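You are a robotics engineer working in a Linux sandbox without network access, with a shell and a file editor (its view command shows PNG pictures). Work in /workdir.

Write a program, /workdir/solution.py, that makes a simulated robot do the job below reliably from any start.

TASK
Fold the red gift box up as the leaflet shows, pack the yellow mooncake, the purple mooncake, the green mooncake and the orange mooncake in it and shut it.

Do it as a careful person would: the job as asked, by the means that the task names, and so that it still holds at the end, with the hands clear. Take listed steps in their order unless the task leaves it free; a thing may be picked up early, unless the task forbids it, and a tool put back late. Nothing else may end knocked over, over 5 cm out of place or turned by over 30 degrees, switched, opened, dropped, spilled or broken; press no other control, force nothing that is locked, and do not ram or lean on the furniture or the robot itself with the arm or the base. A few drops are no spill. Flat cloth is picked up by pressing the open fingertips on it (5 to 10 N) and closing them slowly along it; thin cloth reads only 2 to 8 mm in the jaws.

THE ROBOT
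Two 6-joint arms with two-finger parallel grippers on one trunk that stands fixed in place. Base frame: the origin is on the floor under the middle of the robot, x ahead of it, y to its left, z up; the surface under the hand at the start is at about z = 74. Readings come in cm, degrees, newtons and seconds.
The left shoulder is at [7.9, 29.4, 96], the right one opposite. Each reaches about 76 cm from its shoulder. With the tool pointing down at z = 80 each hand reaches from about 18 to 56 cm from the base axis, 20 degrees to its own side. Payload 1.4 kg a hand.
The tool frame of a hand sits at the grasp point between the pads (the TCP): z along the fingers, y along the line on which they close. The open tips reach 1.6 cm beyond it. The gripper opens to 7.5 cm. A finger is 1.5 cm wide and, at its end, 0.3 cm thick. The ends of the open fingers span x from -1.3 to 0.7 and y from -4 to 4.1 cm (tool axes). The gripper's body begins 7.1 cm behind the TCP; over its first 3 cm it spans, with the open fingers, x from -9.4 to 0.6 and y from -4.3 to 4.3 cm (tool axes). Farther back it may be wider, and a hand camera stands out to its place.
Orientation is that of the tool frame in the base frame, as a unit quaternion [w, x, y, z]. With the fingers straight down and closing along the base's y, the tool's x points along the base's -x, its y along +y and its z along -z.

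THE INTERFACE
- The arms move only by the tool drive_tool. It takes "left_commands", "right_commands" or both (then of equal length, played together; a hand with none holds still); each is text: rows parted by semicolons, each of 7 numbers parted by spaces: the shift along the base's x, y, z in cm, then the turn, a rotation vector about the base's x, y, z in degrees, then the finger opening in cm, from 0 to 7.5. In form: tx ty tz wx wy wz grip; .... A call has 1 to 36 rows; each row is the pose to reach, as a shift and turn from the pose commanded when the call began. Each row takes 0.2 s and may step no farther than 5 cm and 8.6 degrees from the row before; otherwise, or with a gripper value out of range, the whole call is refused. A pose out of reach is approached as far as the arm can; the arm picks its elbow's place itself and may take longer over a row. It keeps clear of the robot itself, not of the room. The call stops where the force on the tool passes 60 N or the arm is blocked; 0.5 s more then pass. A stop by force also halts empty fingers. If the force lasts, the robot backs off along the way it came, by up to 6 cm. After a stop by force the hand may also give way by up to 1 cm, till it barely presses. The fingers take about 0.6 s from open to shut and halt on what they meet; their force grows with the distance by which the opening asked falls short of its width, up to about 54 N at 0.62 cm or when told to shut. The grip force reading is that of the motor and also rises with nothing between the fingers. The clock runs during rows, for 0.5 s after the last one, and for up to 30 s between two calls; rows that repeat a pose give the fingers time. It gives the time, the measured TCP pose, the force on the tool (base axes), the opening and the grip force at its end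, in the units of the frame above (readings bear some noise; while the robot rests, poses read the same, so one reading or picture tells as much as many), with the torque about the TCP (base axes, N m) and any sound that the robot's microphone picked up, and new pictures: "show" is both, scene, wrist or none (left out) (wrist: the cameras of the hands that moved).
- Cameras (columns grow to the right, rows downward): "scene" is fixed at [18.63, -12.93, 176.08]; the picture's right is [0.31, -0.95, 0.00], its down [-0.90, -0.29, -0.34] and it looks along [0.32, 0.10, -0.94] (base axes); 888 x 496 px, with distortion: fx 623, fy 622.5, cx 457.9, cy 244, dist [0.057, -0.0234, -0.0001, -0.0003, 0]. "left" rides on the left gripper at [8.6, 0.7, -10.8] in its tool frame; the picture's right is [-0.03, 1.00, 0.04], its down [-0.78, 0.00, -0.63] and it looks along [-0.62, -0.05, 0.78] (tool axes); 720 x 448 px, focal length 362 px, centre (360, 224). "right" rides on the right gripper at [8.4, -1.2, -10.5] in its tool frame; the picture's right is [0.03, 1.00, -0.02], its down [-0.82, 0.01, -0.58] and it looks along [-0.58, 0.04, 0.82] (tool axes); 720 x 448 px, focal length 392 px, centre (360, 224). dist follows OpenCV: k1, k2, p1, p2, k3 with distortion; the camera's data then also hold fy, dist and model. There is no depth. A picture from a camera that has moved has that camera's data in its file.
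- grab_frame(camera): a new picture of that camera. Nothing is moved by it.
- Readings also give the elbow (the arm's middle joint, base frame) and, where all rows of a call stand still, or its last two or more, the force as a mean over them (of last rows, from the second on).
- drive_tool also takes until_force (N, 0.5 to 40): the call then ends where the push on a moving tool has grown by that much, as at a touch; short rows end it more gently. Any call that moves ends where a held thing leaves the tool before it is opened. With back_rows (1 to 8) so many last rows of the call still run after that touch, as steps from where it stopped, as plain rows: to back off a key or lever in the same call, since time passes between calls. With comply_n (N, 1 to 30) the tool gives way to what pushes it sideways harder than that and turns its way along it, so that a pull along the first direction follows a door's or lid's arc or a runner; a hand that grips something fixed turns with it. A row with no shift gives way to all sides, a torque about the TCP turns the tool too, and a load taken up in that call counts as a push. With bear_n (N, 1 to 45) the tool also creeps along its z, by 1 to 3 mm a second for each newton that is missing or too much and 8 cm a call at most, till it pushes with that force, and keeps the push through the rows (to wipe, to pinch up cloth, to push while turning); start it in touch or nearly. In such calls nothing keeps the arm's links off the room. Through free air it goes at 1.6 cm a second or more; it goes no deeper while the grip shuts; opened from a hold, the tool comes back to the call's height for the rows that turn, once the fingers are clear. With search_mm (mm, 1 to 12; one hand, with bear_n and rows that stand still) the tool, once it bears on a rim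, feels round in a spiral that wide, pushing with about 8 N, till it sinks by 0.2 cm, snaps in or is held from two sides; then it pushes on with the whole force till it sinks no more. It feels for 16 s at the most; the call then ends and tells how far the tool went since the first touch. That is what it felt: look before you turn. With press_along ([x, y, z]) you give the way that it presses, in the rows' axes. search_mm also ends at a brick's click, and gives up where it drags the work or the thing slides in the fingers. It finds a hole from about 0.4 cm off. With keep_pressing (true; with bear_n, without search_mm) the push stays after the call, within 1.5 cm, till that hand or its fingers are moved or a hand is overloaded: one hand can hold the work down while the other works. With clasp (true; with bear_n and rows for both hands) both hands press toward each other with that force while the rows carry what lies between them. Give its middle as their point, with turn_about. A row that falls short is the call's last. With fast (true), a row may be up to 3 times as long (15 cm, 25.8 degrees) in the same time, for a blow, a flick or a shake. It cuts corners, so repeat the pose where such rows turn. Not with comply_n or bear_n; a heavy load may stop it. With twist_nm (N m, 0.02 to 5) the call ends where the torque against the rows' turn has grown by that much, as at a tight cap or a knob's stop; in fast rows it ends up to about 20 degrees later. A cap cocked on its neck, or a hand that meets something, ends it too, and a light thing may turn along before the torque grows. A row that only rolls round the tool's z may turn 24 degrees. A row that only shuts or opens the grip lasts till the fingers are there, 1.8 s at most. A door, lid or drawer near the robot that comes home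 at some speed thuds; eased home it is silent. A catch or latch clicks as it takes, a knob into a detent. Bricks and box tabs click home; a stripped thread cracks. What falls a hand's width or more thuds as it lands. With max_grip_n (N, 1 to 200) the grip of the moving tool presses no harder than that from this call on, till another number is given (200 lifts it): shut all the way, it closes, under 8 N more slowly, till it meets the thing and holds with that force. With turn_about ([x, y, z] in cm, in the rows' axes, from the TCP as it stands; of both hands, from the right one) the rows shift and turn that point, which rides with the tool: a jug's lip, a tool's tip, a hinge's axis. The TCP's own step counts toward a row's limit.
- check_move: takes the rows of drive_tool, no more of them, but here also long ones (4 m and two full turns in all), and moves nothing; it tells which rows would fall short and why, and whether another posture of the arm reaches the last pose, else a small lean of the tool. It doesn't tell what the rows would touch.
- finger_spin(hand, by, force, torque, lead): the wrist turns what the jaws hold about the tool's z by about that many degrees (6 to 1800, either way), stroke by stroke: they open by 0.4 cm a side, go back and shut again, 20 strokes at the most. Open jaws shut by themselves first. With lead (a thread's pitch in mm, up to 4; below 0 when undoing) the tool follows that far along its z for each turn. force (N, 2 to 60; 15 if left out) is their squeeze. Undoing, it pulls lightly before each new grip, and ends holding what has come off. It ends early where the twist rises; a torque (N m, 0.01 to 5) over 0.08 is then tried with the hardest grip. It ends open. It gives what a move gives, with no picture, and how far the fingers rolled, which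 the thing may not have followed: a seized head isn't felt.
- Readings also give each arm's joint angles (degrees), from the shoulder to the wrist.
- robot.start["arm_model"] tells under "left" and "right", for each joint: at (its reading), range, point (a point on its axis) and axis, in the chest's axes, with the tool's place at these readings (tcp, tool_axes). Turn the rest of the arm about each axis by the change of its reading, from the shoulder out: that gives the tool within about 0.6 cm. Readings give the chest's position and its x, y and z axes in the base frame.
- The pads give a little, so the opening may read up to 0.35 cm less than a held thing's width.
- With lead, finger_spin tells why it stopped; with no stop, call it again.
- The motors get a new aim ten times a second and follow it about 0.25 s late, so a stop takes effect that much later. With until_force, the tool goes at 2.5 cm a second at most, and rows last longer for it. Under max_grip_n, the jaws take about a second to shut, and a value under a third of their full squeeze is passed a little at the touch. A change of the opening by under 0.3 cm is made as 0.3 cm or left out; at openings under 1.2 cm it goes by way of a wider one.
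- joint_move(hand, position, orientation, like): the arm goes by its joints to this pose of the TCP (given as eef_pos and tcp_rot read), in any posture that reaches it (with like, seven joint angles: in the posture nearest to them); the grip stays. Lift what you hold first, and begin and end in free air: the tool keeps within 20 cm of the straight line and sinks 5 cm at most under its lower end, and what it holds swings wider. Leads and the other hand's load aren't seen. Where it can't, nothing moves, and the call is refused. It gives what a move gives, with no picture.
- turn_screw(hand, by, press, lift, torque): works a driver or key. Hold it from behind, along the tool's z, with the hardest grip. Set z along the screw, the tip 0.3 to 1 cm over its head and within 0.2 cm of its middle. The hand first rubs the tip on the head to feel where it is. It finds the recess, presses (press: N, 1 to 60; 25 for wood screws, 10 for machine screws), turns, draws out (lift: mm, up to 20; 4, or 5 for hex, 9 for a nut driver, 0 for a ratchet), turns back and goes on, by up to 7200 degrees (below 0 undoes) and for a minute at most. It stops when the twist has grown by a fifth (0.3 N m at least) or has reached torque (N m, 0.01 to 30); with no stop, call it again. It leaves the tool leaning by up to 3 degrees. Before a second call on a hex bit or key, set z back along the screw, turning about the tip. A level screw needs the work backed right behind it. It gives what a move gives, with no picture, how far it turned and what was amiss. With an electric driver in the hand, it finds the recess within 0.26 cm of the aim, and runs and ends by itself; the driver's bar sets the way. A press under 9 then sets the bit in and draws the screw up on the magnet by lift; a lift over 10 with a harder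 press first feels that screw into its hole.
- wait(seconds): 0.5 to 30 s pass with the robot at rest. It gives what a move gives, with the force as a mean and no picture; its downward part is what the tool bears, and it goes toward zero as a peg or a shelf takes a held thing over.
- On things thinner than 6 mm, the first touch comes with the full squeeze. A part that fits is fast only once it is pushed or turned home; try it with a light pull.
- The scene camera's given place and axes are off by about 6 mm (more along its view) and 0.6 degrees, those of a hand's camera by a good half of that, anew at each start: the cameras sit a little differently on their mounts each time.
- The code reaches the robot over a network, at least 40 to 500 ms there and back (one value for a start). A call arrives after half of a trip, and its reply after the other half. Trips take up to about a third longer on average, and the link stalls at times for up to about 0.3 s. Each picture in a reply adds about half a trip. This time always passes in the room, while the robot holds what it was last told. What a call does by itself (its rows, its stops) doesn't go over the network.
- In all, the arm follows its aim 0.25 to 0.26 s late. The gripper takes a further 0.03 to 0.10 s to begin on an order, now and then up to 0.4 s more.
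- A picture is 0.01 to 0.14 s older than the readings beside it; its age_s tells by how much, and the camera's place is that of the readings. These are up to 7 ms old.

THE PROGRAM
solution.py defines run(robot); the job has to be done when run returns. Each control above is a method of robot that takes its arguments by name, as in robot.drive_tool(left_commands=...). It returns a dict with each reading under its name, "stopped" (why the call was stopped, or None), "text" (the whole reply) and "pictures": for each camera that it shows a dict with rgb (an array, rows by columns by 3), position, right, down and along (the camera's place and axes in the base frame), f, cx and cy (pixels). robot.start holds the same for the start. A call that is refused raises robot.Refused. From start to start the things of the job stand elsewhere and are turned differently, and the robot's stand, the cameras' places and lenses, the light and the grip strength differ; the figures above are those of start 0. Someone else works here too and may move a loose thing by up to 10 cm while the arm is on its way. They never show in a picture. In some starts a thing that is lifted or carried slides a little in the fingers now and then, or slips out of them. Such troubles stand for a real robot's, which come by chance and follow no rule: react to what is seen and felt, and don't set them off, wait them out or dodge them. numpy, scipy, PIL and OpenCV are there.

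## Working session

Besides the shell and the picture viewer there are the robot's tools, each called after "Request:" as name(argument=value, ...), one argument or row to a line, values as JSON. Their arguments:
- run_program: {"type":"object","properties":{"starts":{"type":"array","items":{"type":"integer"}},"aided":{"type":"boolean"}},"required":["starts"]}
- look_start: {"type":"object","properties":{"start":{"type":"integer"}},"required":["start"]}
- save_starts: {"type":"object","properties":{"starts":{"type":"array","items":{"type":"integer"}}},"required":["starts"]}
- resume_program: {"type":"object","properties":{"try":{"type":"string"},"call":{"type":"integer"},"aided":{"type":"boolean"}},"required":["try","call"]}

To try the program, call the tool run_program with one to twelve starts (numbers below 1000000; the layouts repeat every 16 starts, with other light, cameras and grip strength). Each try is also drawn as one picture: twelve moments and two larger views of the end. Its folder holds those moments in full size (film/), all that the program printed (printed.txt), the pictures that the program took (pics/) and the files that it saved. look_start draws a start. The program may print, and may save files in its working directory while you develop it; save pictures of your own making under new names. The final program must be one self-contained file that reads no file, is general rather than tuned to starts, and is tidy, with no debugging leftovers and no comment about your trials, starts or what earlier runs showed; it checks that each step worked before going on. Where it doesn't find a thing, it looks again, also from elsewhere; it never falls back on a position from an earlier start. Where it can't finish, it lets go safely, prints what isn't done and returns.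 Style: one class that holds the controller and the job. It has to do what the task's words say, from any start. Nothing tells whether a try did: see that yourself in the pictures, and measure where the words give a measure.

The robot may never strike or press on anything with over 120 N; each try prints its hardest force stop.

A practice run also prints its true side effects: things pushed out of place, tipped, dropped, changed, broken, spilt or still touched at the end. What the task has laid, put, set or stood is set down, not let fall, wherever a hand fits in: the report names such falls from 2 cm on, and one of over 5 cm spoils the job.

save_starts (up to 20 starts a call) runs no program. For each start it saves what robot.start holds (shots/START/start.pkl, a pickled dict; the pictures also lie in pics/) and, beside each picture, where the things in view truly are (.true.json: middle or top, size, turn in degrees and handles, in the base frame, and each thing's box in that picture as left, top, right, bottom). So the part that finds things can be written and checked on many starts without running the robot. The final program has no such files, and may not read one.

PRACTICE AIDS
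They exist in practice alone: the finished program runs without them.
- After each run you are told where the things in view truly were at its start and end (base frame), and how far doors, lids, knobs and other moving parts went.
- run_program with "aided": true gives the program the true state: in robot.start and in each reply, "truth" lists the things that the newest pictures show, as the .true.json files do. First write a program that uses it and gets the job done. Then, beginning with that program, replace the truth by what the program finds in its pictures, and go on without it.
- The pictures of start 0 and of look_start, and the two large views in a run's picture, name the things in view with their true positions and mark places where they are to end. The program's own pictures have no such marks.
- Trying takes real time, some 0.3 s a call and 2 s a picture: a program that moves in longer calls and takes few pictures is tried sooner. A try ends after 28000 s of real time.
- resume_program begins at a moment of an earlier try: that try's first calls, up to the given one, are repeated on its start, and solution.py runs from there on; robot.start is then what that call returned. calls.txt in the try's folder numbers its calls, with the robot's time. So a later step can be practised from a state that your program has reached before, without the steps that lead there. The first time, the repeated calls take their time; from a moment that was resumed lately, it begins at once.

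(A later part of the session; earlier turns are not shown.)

```bash
cd /workdir && ls && wc -l src/*.py && cat st.sh go.sh build.sh lg.sh lg2.sh && cat dev.py
```

```text
__pycache__
build.sh
cal.pkl
col.py
dev.py
go.sh
job.py
lg.sh
lg2.sh
lib.py
mont.py
old_d_job.py
old_d_job2.py
pics
pnp.py
runs
shots
sim.py
solution.py
src
st.sh
start0
t1.py
t10.py
t2.py
t3.py
t4.py
t5.py
t6.py
t7.py
t8.py
t9.py
tr.py
v
vis.py
  291 src/a_head.py
  309 src/b_see.py
  199 src/c_move.py
  450 src/d_job.py
 1249 total
A="s.lift_back_wall('left');assert s.angle('back wall')>25;s.push_back_wall('left');s.slide_box('left',(43.5,1,0))"
B="s.push_front_wall('left');assert s.angle('front wall')>75"
C="s.lever('left','left inner wall',(-1,16.8),6.1,tool(0,25));s.lever('right','right inner wall',(-1,16.8),6.1,tool(0,25))"
D="s.hold_floor('left');s.fold_ear('right','front');s.fold_ear('right','back');s.let_up('left');s.hold_floor('right');s.fold_ear('left','front');s.fold_ear('left','back')"
F="s.raise_side('left');s.true_wall('left','front');s.let_up('right');s.inspect('left','left outer wall');s.hold_ear('right')"
G="s.let_go('right',2.5,(-3,0,8));s.let_go('left',2.5,(-3,0,8));s.expect({'lid':0});s.inspect('left','lid');s.hold_lid('right');s.expect();s.observe('left','right','scene')"
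H="s.bend_tuck('left');s.observe('left','scene');s.fold_wing('left');s.let_go('right',4,10*Y);s.observe('right','scene');s.fold_wing('right');s.dwell(10);s.let_go('right',7,8*Y);s.let_go('left',7,8*Y);s.expect({'left lid wing':97,'right lid wing':97,'lid':0});s.inspect('right','lid');s.inspect('left','lid')"
G="s.lock();s.let_go('right',2.5,(-3,0,8));s.let_go('left',2.5,(-3,0,8));s.expect({'lid':0});s.inspect('left','lid');s.hold_wall('right');s.expect();s.inspect('left','lid')"
H="s.bend_tuck('left');s.fold_wing('left');s.let_go('right',3,(-1,0,5));s.hold_wall('left');s.expect();s.inspect('right','lid');s.fold_wing('right');s.let_go('left',3,(-1,0,5))"
# usage: go.sh "step;step" [try call]
cd /workdir; sh build.sh; python3 -c "import job" || exit 1
R=None; [ -n "$2" ] && R="('$2',$3)"
cat > solution.py <<EOT
import sys; sys.path.insert(0,'/workdir')
from dev import *
def run(robot): Dev(robot).go("""$1""".split(';'),$R)
EOT
cd /workdir; cat src/*.py > job.py
cd /workdir; n=$(ls runs | tail -1 | cut -c1-3); for d in runs/${n}_*; do echo "## $d"; sed -n "/${1:-==}/,\$p" $d/log.txt | grep -v -E "^\.|${2:-^$}"; done
# only lines with news
cd /workdir; sh lg.sh "$1" "$2" | grep -E "^##|==|EXC|!!|OBS|=|\(" | sed -E 's/ from call.*//; s/ [0-9.]+s$//; s/ +/ /g' | cut -c1-${3:-140}
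from job import *
import pickle,time,os,sys,traceback,shutil
np.set_printoptions(suppress=True,linewidth=220,precision=1)
def fm(v): return ','.join('%.1f'%x for x in v)
def ab(n): return ''.join(x[0] for x in n.split()) if n!='lid' else 'lid'
class Spy:
    def __init__(s,robot,job): s.robot=robot;s.job=job;s.start=robot.start;s.Refused=robot.Refused
    def __getattr__(s,n):
        f=getattr(s.robot,n)
        def g(**k):
            s.job.n+=1;r=f(**k);s.job.note(r);return r
        return g
class Dev(GiftBoxJob):
    def __init__(s,robot):
        s.n=0;s.T={};s.fresh={};s.f=open('log.txt','w');s.nobs=0
        super().__init__(Spy(robot,s));s.note(robot.start);shutil.copy('/workdir/job.py','job_used.py')
    def log(s,*a): print(*a,file=s.f,flush=True)
    def note(s,r):
        for e in r.get('truth') or []:
            n=e['name'].replace('red gift box ','');s.T[n]=e;s.fresh[n]=s.n
        ex={k:v for k,v in r.items() if not k.startswith(('left_','right_','chest','stopped in')) and 'allow a turn' not in k and k not in('text','t','truth','pictures','arm_model') and v}
        if ex: s.log('   !!',ex)
        elif re.search('click|thud|crack|sound|heard',r.get('text','')): s.log('   !! snd',re.findall('.{0,30}(?:click|thud|crack).{0,30}',r['text']))
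    def tru(s,since,changed=False):
        o=[];last=s.__dict__.setdefault('last',{})
        for n,e in s.T.items():
            if s.fresh[n]<since: continue
            if 'now' in e: v='%s=%.0f'%(ab(n),e['now']);key=np.array([e['now']/2.])
            elif n=='red gift box': v='box(%.1f %.1f %.1f %d t%d)'%(*e['centre'],e['yaw']+90,e['tilt']);key=np.r_[np.array(e['centre'])*4,e['yaw']/1.5,e['tilt']/1.5]
            elif 'cake' in n: v='%s(%.1f %.1f %.1f %d t%d)'%(n[:3],*e['centre'],e['yaw'],e['tilt']);key=np.r_[np.array(e['centre'])*4,e['yaw']/2,e['tilt']/2]
            else: continue
            if n not in last or np.abs(key-last[n]).max()>=1:
                if n in last or 'now' not in e or abs(e['now'])>2: o.append(v)
                last[n]=key
        return ' '.join(o)
    def play(s,hand,rws,**k):
        rows={hand:rws}
        who=[f.name for f in traceback.extract_stack() if f.name not in('play','move','<lambda>')][-1];info=[]
        for h,R in rows.items():
            ob=s.obstacles(h);c=np.min([s.clearance(h,m,g,ob,0 if who=='travel' else 9) for m,g,_ in R[::2]+R[-1:]],0);M=np.array([m for m,_,_ in R])
            lim=''.join(str(i+1) for i in np.flatnonzero(((M<=LOWEST+.01)|(M>=HIGHEST-.01)).any(0)))
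            info.append(' '.join('%s:%.1f'%(n,v) for n,v in zip(('arm','card','table','trunk','leaf'),c) if v<(.5 if n!='card' or who=='travel' else -9))+(' LIM'+lim if lim else ''))
        try: super().play(hand,rws,**k)
        finally:
            for h,i in zip(rows,info):
                open('joints.txt','a').write(' '.join(map(str,[s.n,who,h,*s.aim[h].round(2),*s.motors(h).round(2),*s.drag[h].round(2),*s.push[h].round(1)]))+'\n')
                p=s.tip(h)[0];e=p-s.tip(h,s.aim[h])[0];t=s.tru(s.n);dull=who in('travel','let_up','hold_down') and not i and not t and np.abs(e).max()<1.3
                s.log('%s%3d %s'%('.' if dull else ' ',s.n,who[:9]),h[0],fm(p),'e',fm(e),'w%.1f'%s.width(h),'F%.1f'%np.linalg.norm(s.push[h]) if who=='follow' else '',i,t)
    def view(s,*a):
        v=super().view(*a);t=s.tru(s.n)
        if t: s.log(' %3d view'%s.n,t)
        return v
    def observe(s,*cams,views=()):
        n0=s.n;views=list(views)+[s.view(c) for c in cams];t=time.process_time()
        pickle.dump(dict(state=s.state.copy(),doubt=s.doubt.copy(),T={k:v for k,v in s.T.items() if s.fresh[k]>=n0},reading={k:v for k,v in s.reading.items() if k!='pictures'},cakes=s.cakes,red_level=s.red_level,
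            views=[(v.camera,dict(v.picture,rgb=cv2.imencode('.jpg',v.picture['rgb'],[1,97,cv2.IMWRITE_JPEG_SAMPLING_FACTOR,cv2.IMWRITE_JPEG_SAMPLING_FACTOR_444])[1])) for v in views]),open('obs%03d.pkl'%s.n,'wb'))
        r=super().observe(views=views);b=s.T.get('red gift box');sd=np.sqrt(np.diag(s.doubt))
        d=s.state[:4]-(np.r_[b['centre'][:2],b['centre'][2]-.15,b['yaw']+90] if b else 0)
        s.log(' %3d OBS %s %.2f'%(s.n,''.join(v.camera[0] for v in views),r),fm(d),*['%s=%.0f%s%s'%(ab(n),s.angle(n),'?' if sd[i]>4 else '','(%.0f)'%s.T[n]['now'] if s.fresh.get(n,-1)>=n0 and abs(s.T[n]['now']-s.angle(n))>3 else '') for n,i in CREASE.items() if abs(s.angle(n))>3 or (s.fresh.get(n,-1)>=n0 and abs(s.T[n]['now'])>3)],'%.1fs'%(time.process_time()-t))
        s.mark()
        return r
    def go(s,steps,resume=None):
        if resume:
            d=pickle.load(open('/workdir/runs/%s/at%03d.pkl'%resume,'rb'));d.pop('T');d.pop('fresh');s.__dict__.update(d)
        for st in steps:
            s.log('==',st,'from call',s.n,'t',s.reading['t'])
            try: exec(st,globals(),dict(s=s))
            except Exception: s.log('EXC',repr(sys.exc_info()[1]),[(f.name,f.lineno) for f in traceback.extract_tb(sys.exc_info()[2])][2:]);break
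            s.mark()
    def mark(s):
        pickle.dump({k:v for k,v in s.__dict__.items() if k not in('robot','f','reading')},open('at%03d.pkl'%s.n,'wb'))
    def t2(s,h='right'):
        s.move(h,Way(push=0*Z),Way(grip=2),Way());at,ax=s.tip(h);s.move(h,Way(at-3*ax[:,2]+4*Z))
    def t3(s,h):
        s.log(s.seat_tabs(h));s.view(h);s.squeeze(h,30);s.expect({h+' '+n:90 for n in SIDE_WALL},1,2)
    def lock(s):
        a={f'{h} {n}':v for h in SIDE for n,v in zip(SIDE_WALL+('front ear','back ear'),(89.6,87,93,89.6,89.6))};a['front wall']=89.5
        s.locked=set(a);s.expect(a,spread=.5)
```

```bash
cd /workdir && cat src/a_head.py
```

```text
"""Folds a roll-end gift box from its flat blank, packs four mooncakes and shuts the lid.

Lengths are in cm and angles in degrees.  The box frame has its origin on the table under the
middle of the box floor, X toward the lid and Y to the left.  Hand poses are those of the point
between the fingertips.  They are written for the left hand and mirrored for the right one.
"""
import re
from collections import namedtuple

import cv2
import numpy as np
from scipy.spatial import cKDTree
from scipy.spatial.distance import cdist
from scipy.spatial.transform import Rotation

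X, Y, Z = np.eye(3)
SIDE = {'left': 1, 'right': -1}
OTHER = {'left': 'right', 'right': 'left'}
CAKES = ('yellow', 'purple', 'green', 'orange')

# A waypoint; what is left out stays as it was.  `push` is the force that the fingertips exert.
Way = namedtuple('Way', 'at axes grip push', defaults=(None,) * 4)


def turn(vector):
    """Rotation matrix of a rotation vector."""
    return cv2.Rodrigues(np.radians(np.asarray(vector, float)))[0]


def turn_of(matrix):
    """Rotation vector of a rotation matrix."""
    return Rotation.from_matrix(matrix).as_rotvec(degrees=True)


def sin(angle):
    return np.sin(np.radians(angle))


def cos(angle):
    return np.cos(np.radians(angle))


def bearing(x, y):
    return np.degrees(np.arctan2(y, x))


def wrap(angle, period=360):
    return (angle + period / 2) % period - period / 2


def tool(yaw=0, ahead=0, inward=0):
    """Tool axes: fingers down, tipped away from the camera, tipped to the right, then yawed."""
    return turn(Z * yaw) @ turn(-X * inward) @ turn(-Y * ahead) @ DOWN


def beads(start, end, radii, count):
    """A row of spheres, each as x, y, z, radius."""
    return np.c_[np.linspace(start, end, count), np.linspace(*radii, count)]


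# ---------------------------------------------------------------------------- the arm

DOWN = np.diag([-1., 1, -1])
UPPER_ARM, FOREARM, WRIST_LINK = 26.4, np.array([24.5, 0, 6]), 7.4
WRIST_TO_TIP, TCP_TO_TIP = np.array([4.4, 0, 18.23]), 1.6
LOWEST = np.array([-146, -86, -72, -176, -86, -115.])
HIGHEST = np.array([146, 116, 83, -3, 86, 115.])
STIFFNESS = np.array([80, 80, 80, 10, 10, 10.])        # N m per radian

FINGER = np.vstack([beads([.3, .2, -.25], [-.6, 1.2, -6.6], (.25, 1.2), 8),
                    beads([-.4, .2, -.25], [-5, 1, -5.4], (.25, 1), 8),
                    beads([-1.2, .5, -2.6], [-2.8, 1.2, -6.6], (.5, 1.2), 3),
                    beads([-4.6, 1.1, -6.9], [-8.3, 1.1, -6.9], (1.1, 1.1), 3)])
FINGER_EDGES = np.array([[x, k * (.35 + .28 * up), -up] for up in np.arange(0, 6.1, .25)
                         for x in (.55, -.65 - up) for k in (1, -1)])
PALM = np.vstack([beads([x, -3.2, -9], [x, 3.2, -9], (1.2, 1.2), 4) for x in (-.6, -3.1, -5.7, -8.2)]
                 + [beads([-4.4, 0, -12.1], [-4.4, 0, -19.6], (3, 3), 4),
                    beads([0, .3, -13.3], [7, .9, -13.3], (.8, .8), 5), [[9, 1, -13.3, 2]]])
HEEL = np.array([.6, 0, -8.7])                         # the palm's edge on the camera's side
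WRIST = np.array([[8, 0, -7.4, 3.4], [6, 0, -7.4, 3.4], [3, 0, -3, 3], [0, -1, 0, 3.6], [0, 1, 0, 3.6]])
LOWER_LINK = beads([3, 0, 6], [22, 0, 6], (3.3, 3), 7)
UPPER_LINK = beads([0, 0, 10], [0, 0, UPPER_ARM], (4.2, 4.5), 5)
TRUNK = np.array([[-9, -42.7, 77.5], [16.6, 42.7, 85.8]])
LEAFLET = np.array([[31, -30, 0], [60, 30, 32]])       # the room kept free behind the flat blank


def shoulder(hand):
    return np.array([6, 30 * SIDE[hand], 96.])


def links(hand, joints):
    """Origin and axes of the upper arm, the forearm, the wrist and the fingertips."""
    swing = turn(Z * joints[0])
    upper, fore, wrist = (swing @ turn(Y * pitch) for pitch in np.cumsum(joints[1:4]))
    axes = wrist @ turn(X * joints[4]) @ turn(Z * joints[5]) @ DOWN
    root = shoulder(hand) + 2 * swing[:, 0]
    elbow = root + UPPER_ARM * upper[:, 2]
    knuckle = elbow + fore @ FOREARM
    tip = knuckle - WRIST_LINK * wrist[:, 2] + axes @ WRIST_TO_TIP
    return (root, upper), (elbow, fore), (knuckle, wrist), (tip, axes)


def jacobian(hand, joints):
    """Motion of the fingertips (shift, then turn) per radian of each joint."""
    (root, upper), (elbow, _), (knuckle, wrist), (tip, axes) = links(hand, joints)
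    centre = tip - axes @ WRIST_TO_TIP
    about = np.array([Z, upper[:, 1], upper[:, 1], upper[:, 1], wrist[:, 0], -axes[:, 2]])
    arms = tip - np.array([shoulder(hand), root, elbow, knuckle, centre, centre])
    return np.c_[np.cross(about, arms), about].T


def solve_arm(hand, tip, axes, offsets=0):
    """Motor angles for a fingertip pose; at the joints' limits the place counts more than the axes."""
    centre = tip - axes @ WRIST_TO_TIP - shoulder(hand)
    swing = bearing(*centre[:2])
    m = turn(-Z * swing) @ axes @ DOWN
    pitch = bearing(m[2, 2], m[0, 2])
    out = np.hypot(*centre[:2]) - 2 + WRIST_LINK * sin(pitch)
    up = centre[2] + WRIST_LINK * cos(pitch)
    fore = np.linalg.norm(FOREARM)
    bend = (out ** 2 + up ** 2 - UPPER_ARM ** 2 - fore ** 2) / (2 * UPPER_ARM * fore)
    bend = np.degrees(np.arccos(np.clip(bend, -1, 1)))
    lift = bearing(up, out) - bearing(UPPER_ARM + fore * cos(bend), fore * sin(bend))
    elbow = bend - 90 + bearing(FOREARM[0], FOREARM[2])
    exact = np.array([swing, lift, elbow, pitch - lift - elbow,
                      -bearing(np.hypot(*m[1, :2]), m[1, 2]), bearing(m[1, 1], m[1, 0])]) - offsets
    joints = np.clip(exact, LOWEST, HIGHEST)
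    if (joints == exact).all():
        return joints
    weight = np.array([1, 1, 1, 3, 3, 3.])
    for _ in range(15):
        at, has = links(hand, joints + offsets)[3]
        miss = np.r_[tip - at, cv2.Rodrigues(axes @ has.T)[0][:, 0]] * weight
        slope = jacobian(hand, joints + offsets) * weight[:, None]
        for _ in range(3):
            step = np.degrees(np.linalg.solve(slope.T @ slope + .3 * np.eye(6), slope.T @ miss))
            slope[:, ((joints <= LOWEST) & (step < 0)) | ((joints >= HIGHEST) & (step > 0))] = 0
        joints = np.clip(joints + step / max(1, np.abs(step).max() / 15), LOWEST, HIGHEST)
        if np.abs(step).max() < .05:
            break
    return joints


# ---------------------------------------------------------------------------- the blank

CARD = .3
FLOOR_X, FLOOR_Y, WALL = 6.4, 9.8, 6.3
EAR_Y, EAR, WALL_TOP, FLAP = 9.5, 6., .7, 13.1
LID_Y, LID, WING, TUCK = 8.76, 12.5, 5.35, 5.8
RIDGE = FLOOR_X + WALL + LID
SPRING = .022       # N cm for each cm of a crease and each degree beyond its angle of rest
Panel = namedtuple('Panel', 'parent pivot axis outline')


def set_after(angle):
    """The angle to which a crease springs back after it has been held at this one."""
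    return .62 * (angle - 10)


def cut_blank():
    """The panels as they lie flat, each hinged to its parent."""
    panels = {}

    def add(name, parent, pivot, away, outline):
        panels[name] = Panel(parent, np.array([*pivot, CARD / 2]), np.cross(away, Z), np.array(outline))

    def both(half):
        return half + [(x, -y) for x, y in reversed(half)]

    top, end = FLOOR_X + WALL, FLOOR_X + WALL + LID
    add('floor', None, (0, 0), X, both([(-FLOOR_X, FLOOR_Y), (FLOOR_X, FLOOR_Y)]))
    for wall, e in (('front', -1), ('back', 1)):
        add(wall + ' wall', 'floor', (e * FLOOR_X, 0), e * X, both([(e * FLOOR_X, EAR_Y), (e * top, EAR_Y)]))
    add('lid', 'back wall', (top, 0), X, both([(top, LID_Y), (end, LID_Y)]))
    corner = [(end + TUCK - 2.8 + 2.8 * sin(a), 5.45 + 2.8 * cos(a)) for a in (0, 30, 60, 90)]
    add('tuck flap', 'lid', (end, 0), X, both([(end, 8.25)] + corner))
    ear = np.array([(6.7, EAR_Y), (6.7, EAR_Y + EAR), (10.8, EAR_Y + EAR), (12.2, 13.2), (12.4, EAR_Y)])
    wing = np.array([(13, LID_Y), (13.2, 9.7), (13.9, 10.9), (15.2, 12.3),
                     (18.1, LID_Y + WING), (22.6, LID_Y + WING), (24.6, LID_Y)])
    creases = FLOOR_Y + np.array([0, WALL, WALL + WALL_TOP, FLAP])
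    strips = (('outer wall', FLOOR_X, FLOOR_X), ('wall top', 6.05, 6.05), ('inner wall', 6.05, 5.8))
    for side, k in SIDE.items():
        for wall, e in (('front', -1), ('back', 1)):
            add(f'{side} {wall} ear', wall + ' wall', (0, k * EAR_Y), k * Y, ear * (e, k))
        add(side + ' lid wing', 'lid', (0, k * LID_Y), k * Y, wing * (1, k))
        parent = 'floor'
        for (name, a, b), near, far in zip(strips, k * creases, k * creases[1:]):
            add(f'{side} {name}', parent, (0, near), k * Y, [(-a, near), (-b, far), (b, far), (a, near)])
            parent = f'{side} {name}'
    return panels


def trace_rims(panels):
    """Each panel's bounding lines, and points on its rim: panel, x, y, outward normal, is it a cut."""
    bounds = np.tile([0, 0, 1.], (len(panels), 10, 1))
    points = []
    for i, panel in enumerate(panels.values()):
        for j, (a, b) in enumerate(zip(panel.outline, np.roll(panel.outline, -1, 0))):
            length = np.linalg.norm(b - a)
            normal = (b - a)[::-1] * (1, -1) / length
            normal *= np.sign(normal @ (a - panel.outline.mean(0)))
            bounds[i, j] = *normal, normal @ a
            count = max(1, int(length / .7))
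            points += [(i, *(a + (b - a) * (n + .5) / count), *normal) for n in range(count)]
    points = np.array(points)
    points = points[(points[:, 1] > -12) | (np.abs(points[:, 2]) > 1.3)]       # not at the thumb notch
    beyond = points[:, 1:3] + .1 * points[:, 3:]
    joined = (bounds[..., :2] @ beyond.T < bounds[..., 2:]).all(1).any(0)
    return bounds, np.c_[points, ~joined]


def dot_faces(bounds, rim):
    """Points all over the panels: the panel of each, and its place on the flat blank."""
    grid = np.mgrid[-13:32:1.2, -24:24:1.2].reshape(2, -1)
    panel, spot = np.nonzero((bounds[..., :2] @ grid < bounds[..., 2:]).all(1))
    return np.r_[panel, rim[:, 0].astype(int)], np.r_[grid.T[spot], rim[:, 1:3]]


PANELS = cut_blank()
NAMES = list(PANELS)
BOUNDS, RIM = trace_rims(PANELS)
FACES = dot_faces(BOUNDS, RIM)


def carried_by(name):
    """The panel and those on which it hangs."""
    return [name] + carried_by(PANELS[name].parent) if name else []


HANGS_ON = np.array([[other in carried_by(name) for other in NAMES[1:]] for name in NAMES])

# ---------------------------------------------------------------------------- what is estimated
# One vector holds the box (x, y, z, heading), its crease angles, and the errors of the arms
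# (base shift and turn, joint offsets, tool turn), of the cameras' mounts and of the newest pictures.

CREASE = {name: 3 + i for i, name in enumerate(NAMES) if i}
ARM = {'left': slice(20, 35), 'right': slice(35, 50)}
MOUNT = {'left': slice(50, 56), 'right': slice(56, 62), 'scene': slice(62, 68)}
JITTER = {'left': slice(68, 74), 'right': slice(74, 80), 'scene': slice(80, 86)}
ARM_SPREAD = [.55] * 3 + [.6] * 3 + [.3, .4, .4, 2, 2, 2] + [.2] * 3
MOUNT_SPREAD = [.35] * 3 + [.3] * 3
JITTER_SPREAD = [.08] * 3 + [.15] * 3
FIRST_SPREAD = np.array([3, 3, 1.5, 5] + [.1] * 16 + ARM_SPREAD * 2 + MOUNT_SPREAD * 2
                        + [.7, .7, 1.2, .7, .7, .7] + JITTER_SPREAD * 3)


def panel_frames(state):
    """For each panel, the turn and the shift that take it from the flat blank to its place."""
    turns, shifts = [turn(Z * state[3])], [state[:3]]
    for name in NAMES[1:]:
        panel = PANELS[name]
        parent = NAMES.index(panel.parent)
        fold = turn(panel.axis * state[CREASE[name]])
        turns.append(turns[parent] @ fold)
        shifts.append(shifts[parent] + turns[parent] @ (panel.pivot - fold @ panel.pivot))
    return np.array(turns), np.array(shifts)


def true_links(state, hand, motors):
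    """The arm's links where they truly are at these motor angles."""
    error = state[ARM[hand]]
    base, foot = turn(error[3:6]), shoulder(hand)
    frames = [(foot + error[:3] + base @ (at - foot), base @ axes)
              for at, axes in links(hand, motors + error[6:12])]
    return frames[:3] + [(frames[3][0], frames[3][1] @ turn(error[12:]))]


def project(picture, pose, points):
    """Pixels at which a camera with this pose sees the points."""
    seen = (points - pose[0]) @ pose[1]
    flat = seen[..., :2] / np.maximum(seen[..., 2:], .5)
    if 'dist' in picture:
        r = np.minimum((flat ** 2).sum(-1, keepdims=True), 2.5)
        k1, k2, _, _, k3 = picture['dist']
        flat = flat * (1 + r * (k1 + r * (k2 + r * k3)))
    return flat * (picture['f'], picture.get('fy', picture['f'])) + (picture['cx'], picture['cy'])


def sample(image, pixels):
    return cv2.remap(image, pixels.astype(np.float32), None, cv2.INTER_LINEAR)


def redness(rgb):
    smooth = cv2.GaussianBlur(rgb.astype(np.float32), (0, 0), .6)
    return (smooth[..., 0] - smooth[..., 1]) / (smooth[..., 0] + smooth[..., 1] + 12)


WORLD = np.zeros(4)
SIDE_WALL = ('outer wall', 'wall top', 'inner wall')
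END = {'front': -1, 'back': 1}
LOOSE = 6       # a crease angle in more doubt than this is searched for over its whole range
```

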